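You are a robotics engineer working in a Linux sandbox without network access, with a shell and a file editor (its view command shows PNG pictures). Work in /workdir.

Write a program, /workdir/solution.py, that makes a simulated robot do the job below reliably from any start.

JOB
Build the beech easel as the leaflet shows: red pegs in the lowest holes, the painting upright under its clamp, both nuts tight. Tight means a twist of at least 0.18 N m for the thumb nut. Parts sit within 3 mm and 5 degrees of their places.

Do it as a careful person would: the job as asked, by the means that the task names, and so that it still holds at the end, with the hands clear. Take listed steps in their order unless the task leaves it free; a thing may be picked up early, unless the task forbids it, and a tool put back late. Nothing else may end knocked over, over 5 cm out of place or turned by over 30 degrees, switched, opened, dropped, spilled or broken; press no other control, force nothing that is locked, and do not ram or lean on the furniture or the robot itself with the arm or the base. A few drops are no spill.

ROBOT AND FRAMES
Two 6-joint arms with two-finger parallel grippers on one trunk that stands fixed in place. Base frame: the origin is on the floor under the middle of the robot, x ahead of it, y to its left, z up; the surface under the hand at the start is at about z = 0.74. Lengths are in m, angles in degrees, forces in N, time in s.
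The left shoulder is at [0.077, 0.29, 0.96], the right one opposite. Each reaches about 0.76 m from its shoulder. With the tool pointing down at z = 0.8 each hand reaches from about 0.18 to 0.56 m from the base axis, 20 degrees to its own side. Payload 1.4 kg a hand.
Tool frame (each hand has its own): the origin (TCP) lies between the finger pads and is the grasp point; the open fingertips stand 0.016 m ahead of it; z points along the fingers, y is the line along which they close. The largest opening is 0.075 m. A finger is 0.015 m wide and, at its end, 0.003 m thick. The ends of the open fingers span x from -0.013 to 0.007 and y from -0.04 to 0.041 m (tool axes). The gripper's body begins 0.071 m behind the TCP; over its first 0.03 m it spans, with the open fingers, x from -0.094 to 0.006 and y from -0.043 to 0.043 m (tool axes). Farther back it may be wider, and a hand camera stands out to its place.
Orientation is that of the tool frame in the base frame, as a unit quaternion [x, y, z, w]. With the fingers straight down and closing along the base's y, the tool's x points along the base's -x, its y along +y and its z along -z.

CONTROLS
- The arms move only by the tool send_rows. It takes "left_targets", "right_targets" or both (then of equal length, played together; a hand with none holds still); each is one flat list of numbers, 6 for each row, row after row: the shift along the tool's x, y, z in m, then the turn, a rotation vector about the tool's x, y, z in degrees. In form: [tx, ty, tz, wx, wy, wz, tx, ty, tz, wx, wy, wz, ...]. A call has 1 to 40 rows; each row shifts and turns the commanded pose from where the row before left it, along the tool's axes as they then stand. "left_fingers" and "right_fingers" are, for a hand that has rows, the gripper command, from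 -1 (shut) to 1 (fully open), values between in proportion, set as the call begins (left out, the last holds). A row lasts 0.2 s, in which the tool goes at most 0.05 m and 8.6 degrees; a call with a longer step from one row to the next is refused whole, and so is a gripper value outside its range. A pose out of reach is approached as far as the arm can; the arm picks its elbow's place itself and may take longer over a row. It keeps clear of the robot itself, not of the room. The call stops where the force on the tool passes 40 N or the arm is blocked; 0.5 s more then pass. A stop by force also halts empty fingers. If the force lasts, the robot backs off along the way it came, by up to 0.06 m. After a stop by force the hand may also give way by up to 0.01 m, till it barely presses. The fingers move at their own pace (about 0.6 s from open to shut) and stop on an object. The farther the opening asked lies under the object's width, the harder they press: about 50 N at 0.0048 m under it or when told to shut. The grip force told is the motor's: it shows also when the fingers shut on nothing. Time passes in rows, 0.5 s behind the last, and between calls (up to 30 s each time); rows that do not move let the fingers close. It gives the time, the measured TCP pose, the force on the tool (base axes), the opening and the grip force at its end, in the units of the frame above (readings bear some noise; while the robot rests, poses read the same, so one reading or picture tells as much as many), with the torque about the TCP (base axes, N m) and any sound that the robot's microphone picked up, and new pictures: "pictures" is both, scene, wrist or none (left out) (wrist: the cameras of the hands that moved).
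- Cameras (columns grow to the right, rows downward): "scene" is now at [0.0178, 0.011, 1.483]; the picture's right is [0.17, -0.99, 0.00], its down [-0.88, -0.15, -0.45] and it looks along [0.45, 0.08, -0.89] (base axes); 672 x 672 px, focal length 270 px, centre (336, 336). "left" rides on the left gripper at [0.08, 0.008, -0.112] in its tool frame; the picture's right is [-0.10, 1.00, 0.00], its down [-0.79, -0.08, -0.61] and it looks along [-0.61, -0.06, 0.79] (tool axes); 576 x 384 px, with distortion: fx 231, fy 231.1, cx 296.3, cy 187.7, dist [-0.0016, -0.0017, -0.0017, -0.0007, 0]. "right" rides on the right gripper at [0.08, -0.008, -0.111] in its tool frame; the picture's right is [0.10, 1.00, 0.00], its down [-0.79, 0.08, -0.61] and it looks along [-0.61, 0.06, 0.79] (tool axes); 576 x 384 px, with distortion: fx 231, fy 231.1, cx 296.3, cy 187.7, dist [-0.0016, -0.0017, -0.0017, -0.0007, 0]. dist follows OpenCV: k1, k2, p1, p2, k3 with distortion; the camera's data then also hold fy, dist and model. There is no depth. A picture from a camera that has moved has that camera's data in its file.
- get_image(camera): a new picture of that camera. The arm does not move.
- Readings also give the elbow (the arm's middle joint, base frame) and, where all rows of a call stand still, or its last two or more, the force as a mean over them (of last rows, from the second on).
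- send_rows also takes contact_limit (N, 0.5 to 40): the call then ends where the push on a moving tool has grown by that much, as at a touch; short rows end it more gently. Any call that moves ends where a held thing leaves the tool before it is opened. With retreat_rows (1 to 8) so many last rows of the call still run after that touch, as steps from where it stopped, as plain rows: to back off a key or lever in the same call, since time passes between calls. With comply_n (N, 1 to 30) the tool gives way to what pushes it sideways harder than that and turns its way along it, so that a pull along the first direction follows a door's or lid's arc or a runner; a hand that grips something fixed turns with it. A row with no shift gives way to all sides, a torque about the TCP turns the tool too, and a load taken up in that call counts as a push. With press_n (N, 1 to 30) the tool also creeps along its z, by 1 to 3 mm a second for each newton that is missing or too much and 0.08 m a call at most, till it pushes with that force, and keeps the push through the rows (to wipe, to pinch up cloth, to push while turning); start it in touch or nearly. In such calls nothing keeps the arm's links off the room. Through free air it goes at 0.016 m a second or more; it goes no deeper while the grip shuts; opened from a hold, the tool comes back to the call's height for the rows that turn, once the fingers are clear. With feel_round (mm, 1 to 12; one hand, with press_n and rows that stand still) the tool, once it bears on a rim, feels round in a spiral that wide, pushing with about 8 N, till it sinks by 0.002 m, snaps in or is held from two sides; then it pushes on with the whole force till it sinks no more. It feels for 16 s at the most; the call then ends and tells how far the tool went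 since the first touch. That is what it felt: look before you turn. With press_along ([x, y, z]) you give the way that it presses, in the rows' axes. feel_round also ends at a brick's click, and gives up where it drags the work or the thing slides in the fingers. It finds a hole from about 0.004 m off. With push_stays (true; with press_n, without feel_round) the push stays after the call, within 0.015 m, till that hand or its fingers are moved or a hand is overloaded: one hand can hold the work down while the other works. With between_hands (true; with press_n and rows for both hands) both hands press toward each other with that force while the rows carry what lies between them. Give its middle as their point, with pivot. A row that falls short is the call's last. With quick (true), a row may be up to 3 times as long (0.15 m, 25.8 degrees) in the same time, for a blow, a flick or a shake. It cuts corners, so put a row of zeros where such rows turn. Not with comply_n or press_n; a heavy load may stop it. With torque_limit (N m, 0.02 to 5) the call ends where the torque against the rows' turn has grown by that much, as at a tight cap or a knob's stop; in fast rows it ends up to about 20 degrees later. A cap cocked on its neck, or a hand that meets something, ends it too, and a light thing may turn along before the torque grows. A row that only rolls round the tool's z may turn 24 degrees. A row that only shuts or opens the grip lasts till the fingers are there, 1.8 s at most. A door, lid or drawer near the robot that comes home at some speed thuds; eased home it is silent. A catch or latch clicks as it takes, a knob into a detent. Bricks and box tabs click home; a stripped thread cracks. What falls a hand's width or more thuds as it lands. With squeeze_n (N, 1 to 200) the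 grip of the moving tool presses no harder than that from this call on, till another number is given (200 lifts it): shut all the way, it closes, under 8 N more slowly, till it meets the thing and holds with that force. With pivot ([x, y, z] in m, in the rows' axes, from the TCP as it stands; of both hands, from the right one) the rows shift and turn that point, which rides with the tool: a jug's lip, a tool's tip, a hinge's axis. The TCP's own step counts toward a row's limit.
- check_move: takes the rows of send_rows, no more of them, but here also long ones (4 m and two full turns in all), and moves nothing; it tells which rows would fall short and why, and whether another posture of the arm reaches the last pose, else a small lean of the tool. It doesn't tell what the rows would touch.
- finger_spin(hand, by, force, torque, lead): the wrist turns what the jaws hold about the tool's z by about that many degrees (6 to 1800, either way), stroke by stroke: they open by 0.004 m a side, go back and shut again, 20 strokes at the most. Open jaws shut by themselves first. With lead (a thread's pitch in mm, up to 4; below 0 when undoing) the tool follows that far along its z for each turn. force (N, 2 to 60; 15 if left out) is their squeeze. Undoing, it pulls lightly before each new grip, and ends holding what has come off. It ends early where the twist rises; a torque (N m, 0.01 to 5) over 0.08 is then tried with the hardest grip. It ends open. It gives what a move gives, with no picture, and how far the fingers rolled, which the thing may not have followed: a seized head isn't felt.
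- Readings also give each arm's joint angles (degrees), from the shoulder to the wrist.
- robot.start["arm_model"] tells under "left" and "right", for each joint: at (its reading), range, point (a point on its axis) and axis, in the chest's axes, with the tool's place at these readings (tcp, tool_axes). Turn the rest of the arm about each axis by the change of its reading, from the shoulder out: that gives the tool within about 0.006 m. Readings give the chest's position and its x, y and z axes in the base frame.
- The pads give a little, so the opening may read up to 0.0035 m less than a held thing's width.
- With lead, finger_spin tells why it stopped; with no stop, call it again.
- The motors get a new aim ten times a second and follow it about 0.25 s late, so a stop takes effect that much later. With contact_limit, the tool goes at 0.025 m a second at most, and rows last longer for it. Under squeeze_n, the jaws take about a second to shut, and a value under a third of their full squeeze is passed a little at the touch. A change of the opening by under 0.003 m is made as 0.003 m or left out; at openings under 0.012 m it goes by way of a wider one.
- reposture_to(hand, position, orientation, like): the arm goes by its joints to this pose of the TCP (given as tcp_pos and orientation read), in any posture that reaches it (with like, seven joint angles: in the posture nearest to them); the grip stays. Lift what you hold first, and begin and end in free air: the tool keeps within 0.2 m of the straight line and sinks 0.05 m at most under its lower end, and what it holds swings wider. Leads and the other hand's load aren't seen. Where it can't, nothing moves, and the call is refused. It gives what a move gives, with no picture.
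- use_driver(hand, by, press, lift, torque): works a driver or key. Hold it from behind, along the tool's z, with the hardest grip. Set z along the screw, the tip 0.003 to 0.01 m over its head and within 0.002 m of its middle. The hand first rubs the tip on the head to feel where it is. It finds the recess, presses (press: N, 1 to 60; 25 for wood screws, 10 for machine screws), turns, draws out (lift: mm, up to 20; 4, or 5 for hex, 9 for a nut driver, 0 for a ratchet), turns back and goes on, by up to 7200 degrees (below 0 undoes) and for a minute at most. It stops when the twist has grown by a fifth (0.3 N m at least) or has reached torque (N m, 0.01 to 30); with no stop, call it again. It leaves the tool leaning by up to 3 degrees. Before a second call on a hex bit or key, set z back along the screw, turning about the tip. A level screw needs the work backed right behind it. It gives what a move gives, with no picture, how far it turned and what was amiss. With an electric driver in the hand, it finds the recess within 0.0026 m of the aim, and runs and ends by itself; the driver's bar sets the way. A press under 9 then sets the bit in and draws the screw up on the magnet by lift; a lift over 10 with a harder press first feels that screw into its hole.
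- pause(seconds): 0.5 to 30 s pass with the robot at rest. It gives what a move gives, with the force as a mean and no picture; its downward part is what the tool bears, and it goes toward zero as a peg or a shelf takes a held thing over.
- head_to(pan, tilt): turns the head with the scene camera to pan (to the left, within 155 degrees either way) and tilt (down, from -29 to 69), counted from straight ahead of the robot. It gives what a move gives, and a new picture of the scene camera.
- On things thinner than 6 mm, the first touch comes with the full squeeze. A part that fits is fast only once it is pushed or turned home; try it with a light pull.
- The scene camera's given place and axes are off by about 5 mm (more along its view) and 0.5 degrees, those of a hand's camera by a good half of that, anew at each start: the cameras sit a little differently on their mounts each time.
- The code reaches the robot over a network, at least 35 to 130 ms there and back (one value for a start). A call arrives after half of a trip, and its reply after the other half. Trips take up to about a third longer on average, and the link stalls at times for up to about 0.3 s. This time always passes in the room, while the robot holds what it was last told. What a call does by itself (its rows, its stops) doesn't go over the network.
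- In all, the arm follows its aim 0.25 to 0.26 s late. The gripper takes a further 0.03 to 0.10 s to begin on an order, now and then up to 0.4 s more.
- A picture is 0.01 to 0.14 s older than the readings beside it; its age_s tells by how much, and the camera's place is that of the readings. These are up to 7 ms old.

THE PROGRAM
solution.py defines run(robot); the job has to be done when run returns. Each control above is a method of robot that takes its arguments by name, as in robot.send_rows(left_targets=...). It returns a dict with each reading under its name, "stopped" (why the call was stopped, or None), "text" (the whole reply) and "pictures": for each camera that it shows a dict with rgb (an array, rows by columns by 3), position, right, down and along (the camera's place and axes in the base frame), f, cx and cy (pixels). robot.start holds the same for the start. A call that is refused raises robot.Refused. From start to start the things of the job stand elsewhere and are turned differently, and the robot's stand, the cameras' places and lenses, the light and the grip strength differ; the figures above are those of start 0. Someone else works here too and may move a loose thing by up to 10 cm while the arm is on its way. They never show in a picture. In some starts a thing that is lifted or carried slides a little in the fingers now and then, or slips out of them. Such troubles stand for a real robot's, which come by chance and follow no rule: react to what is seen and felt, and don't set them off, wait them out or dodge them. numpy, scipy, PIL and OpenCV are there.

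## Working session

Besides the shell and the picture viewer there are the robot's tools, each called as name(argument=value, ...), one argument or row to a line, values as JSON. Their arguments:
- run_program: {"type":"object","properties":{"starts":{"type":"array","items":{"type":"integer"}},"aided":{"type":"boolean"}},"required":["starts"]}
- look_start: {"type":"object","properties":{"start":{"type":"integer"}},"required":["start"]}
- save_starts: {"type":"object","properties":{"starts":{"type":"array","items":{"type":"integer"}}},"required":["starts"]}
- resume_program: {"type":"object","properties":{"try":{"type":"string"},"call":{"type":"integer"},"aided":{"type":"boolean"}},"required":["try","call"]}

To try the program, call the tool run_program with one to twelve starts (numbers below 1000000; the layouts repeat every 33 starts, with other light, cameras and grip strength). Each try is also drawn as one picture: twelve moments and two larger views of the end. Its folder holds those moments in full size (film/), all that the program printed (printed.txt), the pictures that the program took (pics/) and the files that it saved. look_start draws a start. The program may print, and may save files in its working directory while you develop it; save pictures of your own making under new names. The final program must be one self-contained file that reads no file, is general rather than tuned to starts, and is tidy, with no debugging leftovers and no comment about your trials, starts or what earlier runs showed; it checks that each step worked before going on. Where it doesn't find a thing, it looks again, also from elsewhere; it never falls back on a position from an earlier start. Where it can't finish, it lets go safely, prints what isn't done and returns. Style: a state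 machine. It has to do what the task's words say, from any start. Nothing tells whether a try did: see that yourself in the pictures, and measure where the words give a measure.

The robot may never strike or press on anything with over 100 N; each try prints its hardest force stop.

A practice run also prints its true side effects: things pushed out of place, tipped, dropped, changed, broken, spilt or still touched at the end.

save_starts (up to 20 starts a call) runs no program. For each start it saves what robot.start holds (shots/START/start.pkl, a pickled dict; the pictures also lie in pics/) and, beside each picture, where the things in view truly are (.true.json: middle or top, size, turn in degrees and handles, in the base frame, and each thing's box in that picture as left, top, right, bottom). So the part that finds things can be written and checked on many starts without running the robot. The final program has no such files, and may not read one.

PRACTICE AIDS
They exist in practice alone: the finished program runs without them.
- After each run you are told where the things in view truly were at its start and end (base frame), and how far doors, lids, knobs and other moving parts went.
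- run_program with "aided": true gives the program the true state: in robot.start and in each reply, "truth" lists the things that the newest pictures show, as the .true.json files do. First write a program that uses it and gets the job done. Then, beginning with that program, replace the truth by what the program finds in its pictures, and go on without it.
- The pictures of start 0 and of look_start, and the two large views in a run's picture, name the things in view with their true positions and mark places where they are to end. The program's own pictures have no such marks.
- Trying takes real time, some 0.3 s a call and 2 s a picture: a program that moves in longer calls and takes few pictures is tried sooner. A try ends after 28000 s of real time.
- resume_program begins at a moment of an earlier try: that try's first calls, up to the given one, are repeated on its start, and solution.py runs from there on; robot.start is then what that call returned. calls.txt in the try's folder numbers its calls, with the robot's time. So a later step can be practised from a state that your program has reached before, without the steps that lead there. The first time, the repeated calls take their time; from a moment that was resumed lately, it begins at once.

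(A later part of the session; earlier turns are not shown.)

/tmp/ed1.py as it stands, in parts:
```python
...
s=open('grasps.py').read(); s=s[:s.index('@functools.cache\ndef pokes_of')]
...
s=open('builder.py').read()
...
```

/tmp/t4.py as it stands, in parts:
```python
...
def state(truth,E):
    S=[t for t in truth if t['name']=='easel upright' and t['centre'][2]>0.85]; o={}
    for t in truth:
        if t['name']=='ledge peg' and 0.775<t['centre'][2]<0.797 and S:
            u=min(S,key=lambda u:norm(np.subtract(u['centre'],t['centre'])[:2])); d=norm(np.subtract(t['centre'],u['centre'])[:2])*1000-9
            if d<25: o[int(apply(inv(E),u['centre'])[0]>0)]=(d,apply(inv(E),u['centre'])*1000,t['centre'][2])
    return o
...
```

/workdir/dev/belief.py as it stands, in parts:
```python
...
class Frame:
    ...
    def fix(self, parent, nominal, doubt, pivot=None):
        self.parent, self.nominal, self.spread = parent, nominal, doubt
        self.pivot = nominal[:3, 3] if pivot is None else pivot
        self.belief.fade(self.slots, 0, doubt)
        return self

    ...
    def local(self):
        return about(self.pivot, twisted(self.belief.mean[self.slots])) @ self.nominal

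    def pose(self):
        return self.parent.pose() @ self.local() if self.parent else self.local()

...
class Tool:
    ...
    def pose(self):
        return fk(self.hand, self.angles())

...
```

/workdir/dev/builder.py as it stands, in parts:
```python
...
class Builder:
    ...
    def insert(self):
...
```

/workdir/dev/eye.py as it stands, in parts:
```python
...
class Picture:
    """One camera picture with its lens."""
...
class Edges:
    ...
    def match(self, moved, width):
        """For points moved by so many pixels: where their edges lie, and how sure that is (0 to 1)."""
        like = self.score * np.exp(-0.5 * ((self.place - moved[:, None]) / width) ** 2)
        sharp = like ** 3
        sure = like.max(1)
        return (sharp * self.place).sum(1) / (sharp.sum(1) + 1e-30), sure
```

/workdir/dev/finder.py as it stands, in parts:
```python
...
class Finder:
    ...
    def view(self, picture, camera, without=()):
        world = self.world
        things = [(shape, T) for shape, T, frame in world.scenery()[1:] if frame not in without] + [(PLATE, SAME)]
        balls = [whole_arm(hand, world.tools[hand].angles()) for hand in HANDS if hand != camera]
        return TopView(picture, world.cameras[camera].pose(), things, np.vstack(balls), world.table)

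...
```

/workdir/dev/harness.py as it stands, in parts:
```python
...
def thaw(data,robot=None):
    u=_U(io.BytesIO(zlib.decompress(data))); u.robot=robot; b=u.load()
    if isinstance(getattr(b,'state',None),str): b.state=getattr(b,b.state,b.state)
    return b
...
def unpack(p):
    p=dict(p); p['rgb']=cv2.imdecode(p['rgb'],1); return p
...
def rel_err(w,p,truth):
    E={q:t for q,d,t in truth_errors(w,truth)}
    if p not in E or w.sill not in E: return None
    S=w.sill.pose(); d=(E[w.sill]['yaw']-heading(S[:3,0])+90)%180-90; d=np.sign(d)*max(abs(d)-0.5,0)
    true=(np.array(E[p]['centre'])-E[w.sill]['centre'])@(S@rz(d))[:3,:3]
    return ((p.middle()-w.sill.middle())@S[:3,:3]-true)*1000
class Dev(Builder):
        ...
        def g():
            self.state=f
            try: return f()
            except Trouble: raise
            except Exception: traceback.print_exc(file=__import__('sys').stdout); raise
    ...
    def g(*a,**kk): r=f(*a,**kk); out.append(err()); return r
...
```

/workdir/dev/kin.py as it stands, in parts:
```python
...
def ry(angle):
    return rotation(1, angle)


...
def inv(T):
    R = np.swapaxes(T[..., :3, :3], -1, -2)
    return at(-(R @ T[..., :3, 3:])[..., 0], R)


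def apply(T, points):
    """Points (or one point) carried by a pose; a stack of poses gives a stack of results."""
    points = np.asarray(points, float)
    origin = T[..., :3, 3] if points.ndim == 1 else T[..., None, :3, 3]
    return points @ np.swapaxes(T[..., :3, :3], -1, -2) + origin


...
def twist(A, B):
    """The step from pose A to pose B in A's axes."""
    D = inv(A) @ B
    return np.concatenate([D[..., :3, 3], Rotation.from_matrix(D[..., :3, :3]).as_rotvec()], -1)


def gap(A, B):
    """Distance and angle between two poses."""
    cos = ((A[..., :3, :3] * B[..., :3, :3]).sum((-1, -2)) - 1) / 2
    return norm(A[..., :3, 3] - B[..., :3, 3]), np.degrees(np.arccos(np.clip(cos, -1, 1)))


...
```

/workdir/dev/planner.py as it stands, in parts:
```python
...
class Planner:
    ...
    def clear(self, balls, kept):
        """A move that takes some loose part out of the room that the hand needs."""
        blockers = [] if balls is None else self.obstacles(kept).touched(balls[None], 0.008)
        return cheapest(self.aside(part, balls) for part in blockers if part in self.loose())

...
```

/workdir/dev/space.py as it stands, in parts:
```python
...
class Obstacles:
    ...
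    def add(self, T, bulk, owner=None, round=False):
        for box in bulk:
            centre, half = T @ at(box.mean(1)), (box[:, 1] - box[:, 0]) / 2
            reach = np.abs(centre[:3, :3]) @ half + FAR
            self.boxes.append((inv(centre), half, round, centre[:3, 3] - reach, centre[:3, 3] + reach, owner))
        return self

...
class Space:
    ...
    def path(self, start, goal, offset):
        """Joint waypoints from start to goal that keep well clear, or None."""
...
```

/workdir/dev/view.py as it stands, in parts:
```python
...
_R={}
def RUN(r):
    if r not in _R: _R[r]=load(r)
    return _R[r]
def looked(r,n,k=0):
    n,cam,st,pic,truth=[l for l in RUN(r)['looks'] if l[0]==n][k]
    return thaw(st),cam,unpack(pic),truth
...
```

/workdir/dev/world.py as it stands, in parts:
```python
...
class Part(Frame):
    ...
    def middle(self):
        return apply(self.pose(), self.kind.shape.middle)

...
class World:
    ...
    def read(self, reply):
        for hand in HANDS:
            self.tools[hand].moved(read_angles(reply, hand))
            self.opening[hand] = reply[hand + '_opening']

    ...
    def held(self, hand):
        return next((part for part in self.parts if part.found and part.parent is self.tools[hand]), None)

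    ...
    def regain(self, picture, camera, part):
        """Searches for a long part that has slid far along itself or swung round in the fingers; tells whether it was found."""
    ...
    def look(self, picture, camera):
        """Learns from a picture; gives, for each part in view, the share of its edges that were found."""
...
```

```bash
cd /workdir; cat dev/harness.py | head -180; cat /tmp/t51.py
```

```text
import pickle,copyreg,os,time,zlib,traceback,base64,io
np.set_printoptions(precision=2,suppress=True,linewidth=200)
def _kind(n): return KINDS[n]
class _P(pickle.Pickler):
    def persistent_id(s,o):
        if isinstance(o,Kind): return ('k',o.name)
        if isinstance(o,Proxy): return ('r',)
        if isinstance(o,dict) and 'pictures' in o: return ('n',None)
        if isinstance(o,type) and globals().get(o.__name__) is o: return ('c',o.__name__)
        if type(o).__name__=='method': return ('m',o.__name__)
    def reducer_override(s,o):
        t=type(o)
        if globals().get(t.__name__) is t and not isinstance(o,type) and t.__module__==Kind.__module__ and hasattr(o,'__dict__'):
            return object.__new__,(t,),o.__dict__
        return NotImplemented
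class _U(pickle.Unpickler):
    robot=None
    def persistent_load(s,p):
        return KINDS[p[1]] if p[0]=='k' else s.robot if p[0]=='r' else globals().get(p[1],Dev) if p[0]=='c' else p[1]
def freeze(b):
    f=io.BytesIO(); _P(f).dump(b); return zlib.compress(f.getvalue(),1)
def thaw(data,robot=None):
    u=_U(io.BytesIO(zlib.decompress(data))); u.robot=robot; b=u.load()
    if isinstance(getattr(b,'state',None),str): b.state=getattr(b,b.state,b.state)
    return b
def pack(p):
    p=dict(p); p['rgb']=cv2.imencode('.png',np.ascontiguousarray(p['rgb'][:,:,:3]))[1]; return p
def unpack(p):
    p=dict(p); p['rgb']=cv2.imdecode(p['rgb'],1); return p
WALL={}
class Proxy:
    def __init__(s,robot,n=0): s.r,s.n,s.start,s.Refused,s.log,s.last,s.truth=robot,n,robot.start,robot.Refused,[],robot.start,robot.start.get('truth')
    def __getattr__(s,name):
        def f(**kw):
            s.n+=1; t0=time.time()
            try: r=getattr(s.r,name)(**kw); k='pic' if r.get('pictures') else 'call'; WALL[k]=WALL.get(k,0)+time.time()-t0
            except s.Refused as e:
                print('  REFUSED',name,e); raise
            if 'time_s' in r and 'left_wrist_force' in r: s.last=r
            if r.get('truth'): s.truth=r['truth']
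            s.log.append((s.n,name,kw,{k:v for k,v in r.items() if k!='pictures'}))
            x=extra(r)
            if x: print('  #%d'%s.n,x)
            return r
        return f
def extra(r):
    return ' | '.join(l for l in r['text'].split('\n') if l and not l.startswith(('stops so far','time_s','left_','right_','left joints','right joints','chest','head pan','picture','truth','taken')))[:600]
def vec(t): return '%s mm %s deg'%((t[:3]*1000).round(1),np.degrees(t[3:]).round(1))
def truth_errors(w,truth):
    out=[]
    for p in w.parts:
        c=[t for t in truth if NAME.get(t['name'])==p.kind.name]
        if p.found and c:
            t=min(c,key=lambda t:norm(p.middle()-t['centre'])); d=(p.middle()-t['centre'])*1000
            out.append((p,d,t))
    return out
def rel_err(w,p,truth):
    E={q:t for q,d,t in truth_errors(w,truth)}
    if p not in E or w.sill not in E: return None
    S=w.sill.pose(); d=(E[w.sill]['yaw']-heading(S[:3,0])+90)%180-90; d=np.sign(d)*max(abs(d)-0.5,0)
    true=(np.array(E[p]['centre'])-E[w.sill]['centre'])@(S@rz(d))[:3,:3]
    return ((p.middle()-w.sill.middle())@S[:3,:3]-true)*1000
class Dev(Builder):
    STOP=None; TROUBLES=99; MAXCALLS=900; MAXTIME=1200
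    def run(self):
        import sys
        R=self.arms.robot; n0,t0=R.n,time.time(); steps=0; OUT[:]=[open('log.stream','wb')]; screen=sys.stdout; sys.stdout=open('out.txt','w')
        try:
            while self.state:
                m=self.move
                print('#%d %.0fs %s %s'%(R.n,R.last['time_s'],self.state.__name__,'' if m is None or self.state.__name__=='choose' else '%s %s seat %s'%(m.part.kind.name,m.hand,m.seat)))
                keep('marks',(R.n,self.state.__name__),freeze(self)); steps+=1
                if self.STOP and self.STOP(): break
                if R.n-n0>self.MAXCALLS or time.time()-t0>self.MAXTIME or steps>self.MOST_STEPS: print('CAP'); break
                self.step()
                if self.troubles>self.TROUBLES: break
        except Exception: traceback.print_exc(file=__import__('sys').stdout)
        print('WALL %.0f cpu %.0f'%(time.time()-t0,time.process_time()),{k:int(v) for k,v in WALL.items()})
        try: self.verdict()
        except Exception: traceback.print_exc(file=__import__('sys').stdout)
        for l in R.log: keep('log',None,l)
        OUT[0].close(); sys.stdout.close(); sys.stdout=screen
        print(*[l[:300] for l in open('out.txt').read().split('\n') if l.startswith(('Trouble','VERDICT','WALL','CAP','Done','Not done','Traceback'))][-8:],sep='\n')
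    def step(self):
        f=self.state
        def g():
            self.state=f
            try: return f()
            except Trouble: raise
            except Exception: traceback.print_exc(file=__import__('sys').stdout); raise
        self.state=g; super().step()
    def look(self,reply,camera,*a,**k):
        R=self.arms.robot
        if KEEP: keep('looks',None,(R.n,camera,freeze(self),pack(reply['pictures'][camera]),reply.get('truth')))
        pic=super().look(reply,camera,*a,**k); m=self.move; s=LAST[0]
        e=''
        if m and reply.get('truth'):
            E={p:d for p,d,t in truth_errors(self.world,reply['truth'])}; w=self.world
            if m.part in E and w.sill in E and w.sill.seat is not None and m.part is not w.sill: e='err %s sill %s'%(rel_err(w,m.part,reply['truth']).round(1),E[w.sill].round(0))
        print('  %s#%d'%('look' if not m or camera==m.hand else 'eye2',R.n),' '.join('%s:%.2f'%(p.kind.name[:4],v) for p,v in s.items() if v<0.4 or m and p is m.part),e)
        return pic
    def tell(self,r,late):
        h=self.move.hand; t=r[h+'_wrist_torque'][2]
        if not late or t>0.12: print('   turn #%d h=%.1f turned %.0f late %d T %.2f F %s'%(self.arms.robot.n,self.height(),self.move.turned,late,t,r[h+'_wrist_force']))
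    def note_poke(self):
        m=self.move; R=self.arms.robot; tip=FINGER_Z[0]*MM*UP; E=self.socket()
        print('   poke #%d tip'%R.n,((apply(self.world.tools[m.hand].pose(),tip)-apply(self.poking(0),tip))@E[:3,:3]/MM).round(1),'out %.1f'%self.forward(),'BRACED'*m.braced,'F',(E[:3,:3].T@R.last[m.hand+'_wrist_force']).round(0))
    def verdict(self):
        R=self.arms.robot; T=R.get_image(camera='scene').get('truth')
        if not T: return
        S=[t for t in T if t['name']=='easel sill']
        if not S or self.world.sill.seat is None: return
        yaw=S[0]['yaw']; yaw+=180*(math.cos(math.radians(yaw-heading(self.world.sill.pose()[:3,0])))<0)
        E=at(np.array(S[0]['centre'])*[1,1,0]+UP*TABLE_Z)@rz(yaw); out=[]
        for t in T:
            k=KINDS.get(NAME.get(t['name']))
            if k is None or k.name=='sill': continue
            d=min((apply(inv(E),t['centre'])-apply(s,k.shape.middle) for s in k.seats),key=norm)*1000
            if norm(d)<40: out.append('%s %s%s'%(k.name[:4],','.join('%.0f'%v for v in d).replace('-0','0'),' t%d'%t['tilt'] if 1<t.get('tilt',0)<40 else ''))
        print('VERDICT',' | '.join(out))
    def note(self,easel,corner,step):
        m=self.move; R=self.arms.robot; t=np.degrees(Rotation.from_matrix((inv(easel)@m.part.pose()@inv(m.target))[:3,:3]).as_rotvec())
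        f=lambda v:' '.join('%.1f'%x for x in v).replace('.0','')
        print('   #%d r%d'%(R.n,m.tried[-1]),(f(step.offset)+' / '+f(step.tilt)) if step else 'SEEN h=%.1f'%self.height(),' at',f(self.offset(easel,corner)),'/',f(t),' F',' '.join('%.0f'%x for x in easel[:3,:3].T@R.last[m.hand+'_wrist_force']))
_settle=Arms.settle
def settle(self,hand,pose,tolerance,point=None,*a,**k):
    t=self.world.tools[hand]; p=pose[:3,3] if point is None else point; out=[]; f=self.follow
    def err(): return (tolerance@twist(SAME,inv(at(p))@pose@inv(t.pose())@at(p)))
    out.append(err()); n=self.robot.n
    def g(*a,**kk): r=f(*a,**kk); out.append(err()); return r
    self.follow=g
    try: r=_settle(self,hand,pose,tolerance,point,*a,**k)
    finally: del self.follow
    if point is None: print('  settle',' '.join('%.1f'%norm(e) for e in out),out[-1].round(1))
    return r
Arms.settle=settle
_wipe=Arms.wipe
def wipe(self,hand,way,point,press,along,arrived):
    t=self.world.tools[hand]; P=inv(t.pose())@at(point); out=[]
    def note():
        d=((t.pose()@P)[:3,3]-point)*1000; F=np.array(self.robot.last[hand+'_wrist_force']); out.append('%.1f,%.1f(%.0f,%.0f)'%(d@along,d[2],-F@along,F[2]))
    def arr(): note(); return arrived()
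    _wipe(self,hand,way,point,press,along,arr); note(); print('      wipe',' '.join(out))
Arms.wipe=wipe
OUT=[]; KEEP=True
def keep(kind,key,value): pickle.dump((kind,key,value),OUT[0])
def load(r):
    d=f'/workdir/runs/{r}/'
    if os.path.exists(d+'log.pkl'): return pickle.load(open(d+'log.pkl','rb'))
    out=dict(marks={},looks=[],log=[]); f=open(d+'log.stream','rb')
    while f.peek(1):
        kind,key,value=pickle.load(f)
        if key is None: out[kind].append(value)
        else: out[kind][key]=value
    return out
_wl=World.look
def wlook(self,picture,camera):
    s=_wl(self,picture,camera); LAST[:]=[s]; return s
World.look=wlook; LAST=[{}]
_find=Finder.find
def find(self,picture,camera):
    lost=self.lost(); r=_find(self,picture,camera)
    print('  find',camera,' '.join('%s%s'%(p.kind.name[:4],':%.2f%s'%(p.quality,'' if len(lost)>6 else '@%s up%s'%(p.middle()[:2],np.array(upward_axis(p.pose()),int))) if p.found else ':LOST') for p in lost))
    return r
Finder.find=find
RESUME=None
def launch(robot,cls):
    if RESUME:
        n,data=RESUME; b=thaw(base64.b64decode(data),Proxy(robot,n)); b.__class__=cls; b.state=getattr(b,b.state.__name__)
        b.troubles=0; b.__dict__.setdefault('route',[])
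        if not hasattr(b,'finder'):
            b.finder=Finder(b.world); b.world.table=np.minimum(np.minimum(MAP[...,0]-0.245,0.7-MAP[...,0]),0.56-np.abs(MAP[...,1]))
        for k,v in getattr(cls,'NEW',{}).items(): b.__dict__.setdefault(k,v)
    else: b=cls(Proxy(robot))
    b.run()
import sys; sys.path.insert(0,'/workdir/dev')
from view import *
import view,re,copy,time
rng=np.random.default_rng(0)
for r in sys.argv[1:]:
    L=RUN(r)['looks']; gaps={}
    for n,cam,st,pic,_ in L:
        b=thaw(st); w=b.world; m=b.move
        if not m or cam=='scene' or m.part.kind.shape.radius<0.05: continue
        name=b.state if isinstance(b.state,str) else b.state.__name__
        held=w.held(m.hand) is m.part
        if held:
            g=gap(inv(m.part.local()),m.grasp.poses); k=m.part.kind.name; gaps[k]=np.maximum(gaps.get(k,0),[g[0]*1000,g[1]])
        if not (held and name in ('offer','look_on','lay') or name=='approach' and m.part.kind.name=='painting' and m.part.loose()): continue
        if m.part.kind.name not in ('painting','upright') and rng.random()<0.6: continue
        P=Picture(unpack(pic)); w.look(P,cam); T=m.part.local(); s0=w.support.get(m.part,-1); t=time.time(); fp=w.regain(P,cam,m.part); t=time.time()-t
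        out=[]
        for D in ([ry(57)@T,ry(-50)@T] if held else [])+([T@shift(x=0.065),T@shift(x=-0.05)] if m.part.kind.name=='painting' else []):
            b=thaw(st); w=b.world; p=b.move.part; p.fix(p.parent,D,p.spread,p.pivot if held else apply(D,p.kind.shape.middle)); w.look(P,cam); s=w.support.get(p,-1); ok=w.regain(P,cam,p); g=gap(p.local(),T)
            out.append('%.2f %s %.0f/%.0f'%(s,'Y' if ok else 'n',g[0]*1000,g[1]))
        print(r[-2:],n,name,m.part.kind.name,'own' if cam==m.hand else 'oth','%.2f'%s0,'FP' if fp else '-','%.1fs'%t,' | '.join(out),flush=True)
    print(r,{k:v.round() for k,v in gaps.items()}); view._R.clear()
```

```bash
cd /workdir; cat > /tmp/t60.py <<'E'
import sys; sys.path.insert(0,'/workdir/dev')
from view import *
import view
for r,ns in (('053_start112',(741,746,749,751,753)),('053_start102',(799,804,807,808,810))):
    for n in ns:
        b,cam,pic,truth=looked(r,n); w=b.world; m=b.move; p=m.part
        T=[t for t in truth if 'paint' in t['name'] or 'canvas' in t['name']]
        tool=w.tools[m.hand].pose()
        f=lambda: (twist(inv(m.grasp.poses),p.local())*[1000,1000,1000,57.3,57.3,57.3]).round(1) if p.parent else None
        a=f(); s=w.look(Picture(pic),cam); c=f()
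        print(r,n,cam,'before',a,'after',c,'sup %.2f'%s.get(p,-1),'true in tool',[(apply(inv(tool),t['centre'])*1000).round(1) for t in T],'belief',(apply(inv(tool),p.middle())*1000).round(1),[{k:t[k] for k in ('yaw','tilt') if k in t} for t in T])
    print(m.grasp.poses.round(3),m.grasp.width)
E
python3 /tmp/t60.py; python3 dev/view.py 053_start112 746 749 751 753
```

```text
053_start112 741 right before None after None sup 0.73 true in tool [array([22.3, -5.9, 78. ]), array([ 382. , -564.9,  -51.8])] belief [19.9  0.7 79.1] [{'yaw': 59.0, 'tilt': 0}, {'yaw': 17.0, 'tilt': 0}]
053_start112 746 right before [-0.9  0.   1.1  0.   0.6  0. ] after [-2.   0.6  1.5  0.   1.4  0.2] sup 0.58 true in tool [array([22.8, -3.7, 48.8]), array([ 397.9, -563. ,  -56.2])] belief [21.8  2.2 48.8] [{'yaw': 59.0, 'tilt': 1}, {'yaw': 17.0, 'tilt': 0}]
053_start112 749 right before [-28.   -4.1   9.2  -1.7   8.8   2. ] after [-25.3  -3.5   9.9  -1.2   7.5   1.6] sup 0.53 true in tool [array([21.2, -6. , 48.9]), array([-164.8,  -56.5,  334.8])] belief [30.6 -1.6 33. ] [{'yaw': -38.0, 'tilt': 6}, {'yaw': 17.0, 'tilt': 0}]
053_start112 751 left before [-25.3  -3.5   9.9  -1.2   7.5   1.6] after [-22.   -0.2   0.   -0.5   3.8  -0.4] sup 0.42 true in tool [array([22.1, -7.1, 48.6]), array([-163.5,  -58.3,  335.1])] belief [36.4  0.1 41.3] [{'yaw': -38.0, 'tilt': 6}, {'yaw': 17.0, 'tilt': 0}]
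053_start112 753 right before [-22.   -0.2   0.   -0.5   3.8  -0.4] after [-22.1  -0.2   0.2  -0.3   3.9  -0.1] sup 0.65 true in tool [array([22.4, -5.6, 48.9]), array([-196.6,  -83.7,  308.3])] belief [35.8  1.1 42. ] [{'yaw': -35.0, 'tilt': 0}, {'yaw': 17.0, 'tilt': 0}]
[[-0.906  0.     0.423 -0.004]
 [ 0.     1.     0.     0.   ]
 [-0.423  0.    -0.906  0.103]
 [ 0.     0.     0.     1.   ]] 0.016
053_start102 799 right before None after None sup 0.81 true in tool [array([24.5,  7.4, 77.2]), array([ 446.4, -458.2,  -76.8])] belief [20.   0.7 79.2] [{'yaw': 60.0, 'tilt': 0}, {'yaw': -60.0, 'tilt': 0}]
053_start102 804 right before [-1.6  0.   0.1  0.   0.9  0. ] after [ 0.   0.2  1.1  0.1  0.3 -0.1] sup 0.64 true in tool [array([25.5,  8.2, 48.6]), array([ 459.6, -454.9,  -82.5])] belief [20.7  1.2 49.8] [{'yaw': 60.0, 'tilt': 1}, {'yaw': -60.0, 'tilt': 0}]
053_start102 807 right before [-17.6  -3.5  10.2  -0.9   4.2   1. ] after [-17.1  -3.7  10.3  -0.9   4.1   0.8] sup 0.76 true in tool [array([23.8, -8. , 44.4]), array([ -70.6, -135.4,  253.3])] belief [26.8 -2.3 33.4] [{'yaw': -43.0, 'tilt': 4}, {'yaw': -60.0, 'tilt': 0}]
053_start102 808 left before [-17.1  -3.7  10.3  -0.9   4.1   0.8] after [-17.1  -3.7  10.3  -0.9   4.1   0.8] sup 0.14 true in tool [array([24. , -8.6, 45.8]), array([ -69.4, -135.9,  255.1])] belief [27.  -2.7 34.4] [{'yaw': -43.0, 'tilt': 4}, {'yaw': -60.0, 'tilt': 0}]
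053_start102 810 right before [-17.1  -3.7  10.3  -0.9   4.1   0.8] after [-17.3  -3.8  10.2  -1.    4.2   0.8] sup 0.59 true in tool [array([24.8, -7.8, 45.7]), array([ -84.3, -156.4,  238.3])] belief [27.5 -2.7 34.9] [{'yaw': -43.0, 'tilt': 3}, {'yaw': -60.0, 'tilt': 0}]
[[-0.906  0.     0.423 -0.004]
 [ 0.     1.     0.     0.   ]
 [-0.423  0.    -0.906  0.103]
 [ 0.     0.     0.     1.   ]] 0.016
```

View /tmp/a.png

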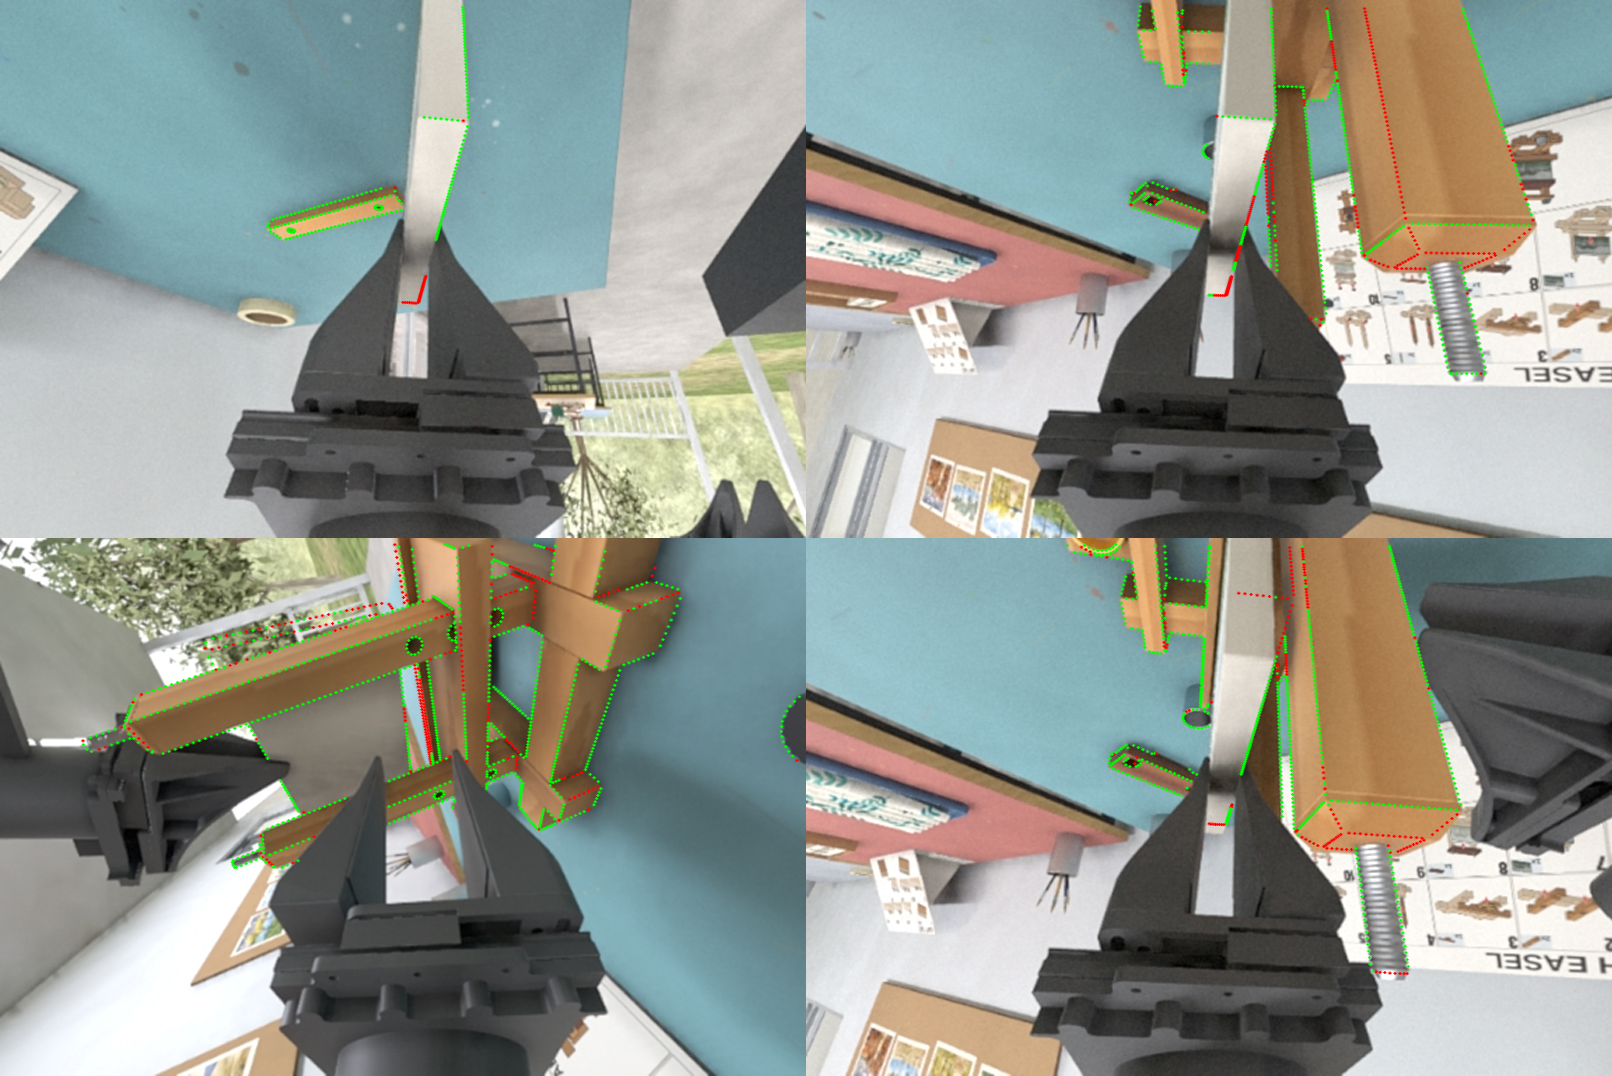

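```bash
cd /workdir; cat > /tmp/t61.py <<'E'
import sys; sys.path.insert(0,'/workdir/dev')
from view import *
import view,time
for r in sys.argv[1:]:
    L=RUN(r)['looks']; O=open(f'/workdir/runs/{r}/out.txt').read().split('\n')
    import re
    spans=[]; cur=None
    ns=set()
    for i,l in enumerate(O):
        m=re.match(r'#(\d+) \d+s (take|offer|look_on|lay) (painting|upright) ',l)
        if m:
            for l2 in O[i+1:i+4]:
                if l2.startswith('#'): break
                k=re.match(r'  (look|eye2)#(\d+).*?%s:([\d.]+)'%m[3][:4],l2)
                if k and (m[3]=='painting' or float(k[3])<0.6): ns.add(int(k[2]))
    for n,cam,st,pic,truth in L:
        if n not in ns: continue
        b=thaw(st); w=b.world; m=b.move
        if w.held(m.hand) is not m.part: continue
        name=b.state if isinstance(b.state,str) else b.state.__name__
        P=Picture(unpack(pic)); w.look(P,cam); T=m.part.local(); s0=w.support.get(m.part,-1); e0=rel_err(w,m.part,truth) if truth else None
        fp=w.regain(P,cam,m.part); g=gap(m.part.local(),T); e1=rel_err(w,m.part,truth) if truth else None
        out=[]
        if m.part.kind.name=='painting' and name!='lay':
          for D in [ry(57)@T,ry(-40)@T]:
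            b=thaw(st); w=b.world; p=b.move.part; p.fix(p.parent,D,p.spread,p.pivot); w.look(P,cam); out.append('%.2f'%w.support.get(p,-1))
        print(r[-3:],n,name,m.part.kind.name,'own' if cam==m.hand else 'oth','%.2f'%s0,'HIT %.0f/%.0f'%(g[0]*1000,g[1]) if fp else '-',None if e0 is None else e0.round(0),e1.round(0) if fp and e1 is not None else '',' | '.join(out),flush=True)
    view._R.clear()
E
(timeout 200 python3 /tmp/t61.py 053_start75 053_start90 053_start112 053_start88 > /tmp/o1.txt 2>&1 &) ; timeout 200 python3 /tmp/t61.py 053_start99 053_start102 053_start101 053_start103; sleep 3; cat /tmp/o1.txt
```

```text
t99 283 offer upright own 0.44 - [ 1. -1.  1.]  
t99 285 look_on upright oth 0.38 - [ 0. -0.  1.]  
t99 349 offer upright own 0.58 - [ 0. -1.  1.]  
t99 351 look_on upright oth 0.54 - [ 1. -1.  0.]  
t99 543 take painting own 0.91 HIT 86/50 [-5.  6.  1.] [24. -4. 36.] 0.65 | 0.61
t99 560 take painting own 0.75 - [-2.  3.  1.]  0.23 | 0.61
t99 562 lay painting own 0.73 - [-1.  3.  0.]  
t99 577 take painting own 0.57 - [-1.  2. -0.]  0.19 | 0.12
t99 579 offer painting own 0.91 - [ 0. -1.  0.]  0.24 | 0.06
t99 581 look_on painting oth 0.48 - [-0. -2.  1.]  0.14 | 0.14
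102 440 look_on upright oth 0.58 - [-0. -1. -0.]  
102 475 look_on upright oth 0.38 - [ 0. -0.  1.]  
102 557 look_on upright oth 0.47 - [0. 0. 0.]  
102 789 take painting own 0.88 - [-4. -2.  0.]  0.10 | 0.42
102 790 lay painting own 0.72 - [-2. -1.  0.]  
102 804 take painting own 0.64 HIT 20/4 [-1. -2.  1.] [  5. -16.  10.] 0.19 | 0.21
102 807 offer painting own 0.76 - [-15.  -3.   8.]  0.10 | 0.18
102 808 look_on painting oth 0.14 - [-14.  -1.   9.]  0.31 | 0.15
101 410 look_on upright oth 0.50 - [1. 2. 1.]  
101 580 take painting own 0.71 - [-2.  1.  1.]  0.06 | 0.00
101 581 lay painting own 0.73 - [1. 2. 1.]  
101 594 take painting own 0.74 - [-1. -0.  1.]  0.19 | 0.27
101 596 offer painting own 0.80 - [ 1. -1. -0.]  0.09 | 0.08
101 598 look_on painting oth 0.46 - [ 1. -0.  0.]  0.06 | 0.07
103 275 offer upright own 0.57 - [ 3. -2.  1.]  
103 277 look_on upright oth 0.52 - [ 2. -1.  1.]  
103 345 offer upright own 0.45 - [ 1. -3.  1.]  
103 347 look_on upright oth 0.56 - [-0. -0.  1.]  
103 380 look_on upright oth 0.47 - [-0. -0.  0.]  
103 574 take painting own 0.70 - [-2. -0. -2.]  0.17 | 0.55
103 575 lay painting own 0.70 - [ 1.  3. -1.]  
103 589 take painting own 0.78 - [-1.  3. -0.]  0.38 | 0.10
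103 591 offer painting own 0.89 - [0. 1. 0.]  0.19 | 0.07
103 593 look_on painting oth 0.50 - [-1.  0.  1.]  0.14 | 0.12
t75 580 take painting own 0.59 - [2. 3. 0.]  0.15 | 0.55
t75 581 lay painting own 0.57 - [0. 2. 5.]  
t75 594 take painting own 0.69 HIT 70/4 [ 1.  3. -0.] [-12. -63.   3.] 0.32 | 0.42
t75 597 lay painting own 0.75 - [-65.   3.  -1.]  
t75 610 take painting own 0.62 HIT 81/1 [0. 2. 0.] [-79.   1.   4.] 0.40 | 0.38
t75 614 lay painting own 0.77 - [81.  1. -1.]  
t75 628 take painting own 0.72 - [0. 1. 1.]  0.24 | 0.47
t75 630 offer painting own 0.94 - [1. 0. 0.]  0.27 | 0.46
t75 632 look_on painting oth 0.50 - [-1.  0.  1.]  0.10 | 0.14
t90 314 look_on upright oth 0.59 - [1. 0. 1.]  
t90 379 take upright own 0.47 HIT 69/1 [47. 41.  3.] [-7. -2.  2.] 
t90 573 take painting own 0.87 - [-9. -3.  1.]  0.16 | 0.73
t90 574 lay painting own 0.67 - [-4. -3.  0.]  
t90 587 take painting own 0.66 - [-4. -3. -1.]  0.18 | 0.32
t90 589 offer painting own 0.95 - [ 1. -1. -0.]  0.23 | 0.24
t90 591 look_on painting oth 0.48 - [-1. -1.  1.]  0.27 | 0.13
112 408 look_on upright oth 0.47 - [ 0. -0.  0.]  
112 518 look_on upright oth 0.46 - [1. 1. 1.]  
112 731 take painting own 0.93 - [-6. -1.  1.]  0.09 | 0.50
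112 732 lay painting own 0.64 - [-3. -2. -0.]  
112 746 take painting own 0.58 HIT 28/8 [-2. -4.  1.] [  2. -23.   8.] 0.20 | 0.26
112 749 offer painting own 0.53 - [-16.  -3.   8.]  0.10 | 0.16
112 751 look_on painting oth 0.42 - [-15.   1.  -1.]  0.12 | 0.10
t88 348 look_on upright oth 0.57 - [ 0. -0.  1.]  
t88 589 take painting own 0.82 - [0. 2. 2.]  0.40 | 0.36
t88 590 lay painting own 0.88 - [1. 1. 2.]  
t88 603 take painting own 0.59 - [-1.  0.  0.]  0.22 | 0.30
t88 606 offer painting own 0.86 - [-2. -0.  0.]  0.23 | 0.18
t88 608 look_on painting oth 0.44 - [-1. -0.  1.]  0.26 | 0.09
```

```bash
cd /workdir; awk '/fit the painting/{f=1} f' runs/053_start101/out.txt | cut -c1-170 | head -70; echo ======; grep -n "Trouble" runs/053_start113/out.txt | head; awk '/fit the peg/{c++} c>=2' runs/053_start113/out.txt | cut -c1-170 | head -40
```

```text
Right hand: fit the painting.
#586 1517s approach painting right seat 0
  look#589 pain:0.92 err [-0.1 -0.1  0.1] sill [11. 13. -0.]
  look#590 pain:0.80 err [-0.1 -0.2  0.2] sill [11. 13. -0.]
#590 1531s take painting right seat 0
  settle 3.9 1.1 [ 0.2  0.   1.   0.   0.5 -0.1]
  look#594 pain:0.74 err [-0.7 -0.1  1.3] sill [11. 13. -0.]
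#594 1540s offer painting right seat 0
  look#596 pain:0.80 err [ 1.4 -0.6 -0.3] sill [11. 13. -0.]
#596 1557s look_on painting right seat 0
  eye2#598 pain:0.46 err [ 1.1 -0.1  0. ] sill [11. 13. -0.]
#598 1569s align painting right seat 0
  look#600 upri:0.17 pain:0.41 err [ 0.7 -0.7  0.5] sill [11. 13. -0.]
  eye2#601 pain:0.69 err [ 0.7 -0.8  0.6] sill [11. 13. -0.]
#601 1574s insert painting right seat 0
   #602 r0 1.2 0 9.5 / 0 0 0  at 1.2 0.1 11 / 0.2 -0.5 -2.4  F 0 -0 0
  look#603 pain:0.79 err [ 0.6 -0.2  0.2] sill [11. 13. -0.]
  eye2#604 pain:0.72 err [ 0.6 -0.2  0.4] sill [11. 13. -0.]
   #604 r0 1.2 0 9.5 / 0 0 0  at 1 0.2 11.2 / 0.2 -0.4 -2.4  F 0 -0 0
   #605 r0 1.2 0 0 / 0 0 0  at -0.2 -3.7 -0.9 / -0.6 -0.3 -0.2  F 0 1 -0
  look#606 pain:0.54 err [ 0.2 -0.2  0.6] sill [10. 13. -0.]
  eye2#607 pain:0.53 err [ 0.3 -0.3  0.7] sill [10. 13. -0.]
   #607 r0 SEEN h=0.4  at -0.6 -2.7 0.1 / -0.6 -0.3 -0.3  F 0 1 -0
#607 1582s slide painting right seat 0
#607 1582s seat painting right seat 0
  look#608 pain:0.62 err [0.6 0.4 0.5] sill [11. 12. -0.]
  eye2#609 pain:0.53 err [0.7 0.2 0.6] sill [11. 13. -0.]
   #609 r0 SEEN h=0.3  at -0.7 -2.4 0.2 / 0.6 -0.1 -0.1  F -1 1 2
#609 1585s release painting right seat 0
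  look#612 ledg:0.02 pain:0.34 err [-0.9  5.4  1. ] sill [10. 13. -0.]
#612 1590s check painting right seat 0
  eye2#613 pain:0.33 err [-1.3  5.1  1.1] sill [11. 13. -0.]
#613 1590s retake painting right seat 0
  settle 2.6 1.5 1.3 0.8 [ 0.  -0.4  0.4  0.5 -0.  -0.1]
  settle 9.0 4.5 3.7 3.4 3.0 [-0.6  2.4  1.7  0.6 -0.2  0.1]
Trouble: the painting is not rightly between the fingers.
#622 1609s recover painting right seat 0
#629 1625s recheck painting right seat 0
  look#630 foot:0.03 dipp:0.03 ledg:0.06 pain:0.03 err [-3.8 56.2 65.4] sill [11. 12. -0.]
#630 1625s search 
  look#632 foot:0.00 dipp:0.32 ledg:0.34 
  find scene pain:LOST
  look#633 foot:0.37 foot:0.04 dipp:0.14 
  find right pain:LOST
  look#634 foot:0.00 foot:0.00 dipp:0.31 
  find right pain:LOST
  look#635 foot:0.02 foot:0.00 dipp:0.34 
  find right pain:LOST
  look#636 foot:0.13 dipp:0.30 
  find right pain:LOST
  look#637 sill:0.10 foot:0.01 foot:0.00 dipp:0.35 
  find right pain:LOST
  look#639  
  find right pain:LOST
  look#641 dipp:0.24 
  find left pain:LOST
  look#643 foot:0.00 
  find right pain:LOST
  look#645  
  find left pain:LOST
  look#646  
  find left pain:LOST
  look#647 dipp:0.20 
  find left pain:LOST
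  look#648  
  find left pain:LOST
  look#649  
  find left pain:LOST
  look#650  
  find left pain:LOST
======
412:Trouble: the right arm cannot bring the peg to its seat.
415:Trouble: there is no place to put the peg down.
418:Trouble: there is no place to put the peg down.
421:Trouble: there is no place to put the peg down.
424:Trouble: there is no place to put the peg down.
427:Trouble: there is no place to put the peg down.
430:Trouble: there is no place to put the peg down.
433:Trouble: there is no place to put the peg down.
436:Trouble: there is no place to put the peg down.
439:Trouble: there is no place to put the peg down.
Right hand: fit the peg.
#430 1086s approach peg right seat 0
  look#434 peg:0.37 peg:0.70 err [-1.9 -0.2  0. ] sill [-2.  4.  0.]
  look#435 peg:0.68 clam:0.27 err [-1.9 -0.2  0. ] sill [-2.  4.  0.]
#435 1105s take peg right seat 0
  settle 4.4 1.4 2.6 0.7 [-0.1 -0.3 -0.1  0.4  0.5 -0.1]
  look#441 peg:0.73 err [ 2.9  0.4 -5.3] sill [-2.  4.  0.]
#441 1116s offer peg right seat 0
Trouble: the right arm cannot bring the peg to its seat.
#441 1116s recover peg right seat 0
#443 1118s put_down peg right seat 0
Trouble: there is no place to put the peg down.
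#443 1118s recover peg right seat 0
#445 1120s put_down peg right seat 0
Trouble: there is no place to put the peg down.
#445 1120s recover peg right seat 0
#447 1122s put_down peg right seat 0
Trouble: there is no place to put the peg down.
#447 1122s recover peg right seat 0
#449 1124s put_down peg right seat 0
Trouble: there is no place to put the peg down.
#449 1124s recover peg right seat 0
#451 1126s put_down peg right seat 0
Trouble: there is no place to put the peg down.
#451 1126s recover peg right seat 0
#453 1127s put_down peg right seat 0
Trouble: there is no place to put the peg down.
#453 1127s recover peg right seat 0
#455 1129s put_down peg right seat 0
Trouble: there is no place to put the peg down.
#455 1129s recover peg right seat 0
#457 1131s put_down peg right seat 0
Trouble: there is no place to put the peg down.
#457 1131s recover peg right seat 0
#459 1133s put_down peg right seat 0
Trouble: there is no place to put the peg down.
WALL 1596 cpu 186 {'call': 713, 'pic': 455}
VERDICT foot 0,1,0 | foot -1,1,0 | dipp -2,1,1 | upri 0,1,-1 | upri 0,1,-1 | peg 0,0,0
```

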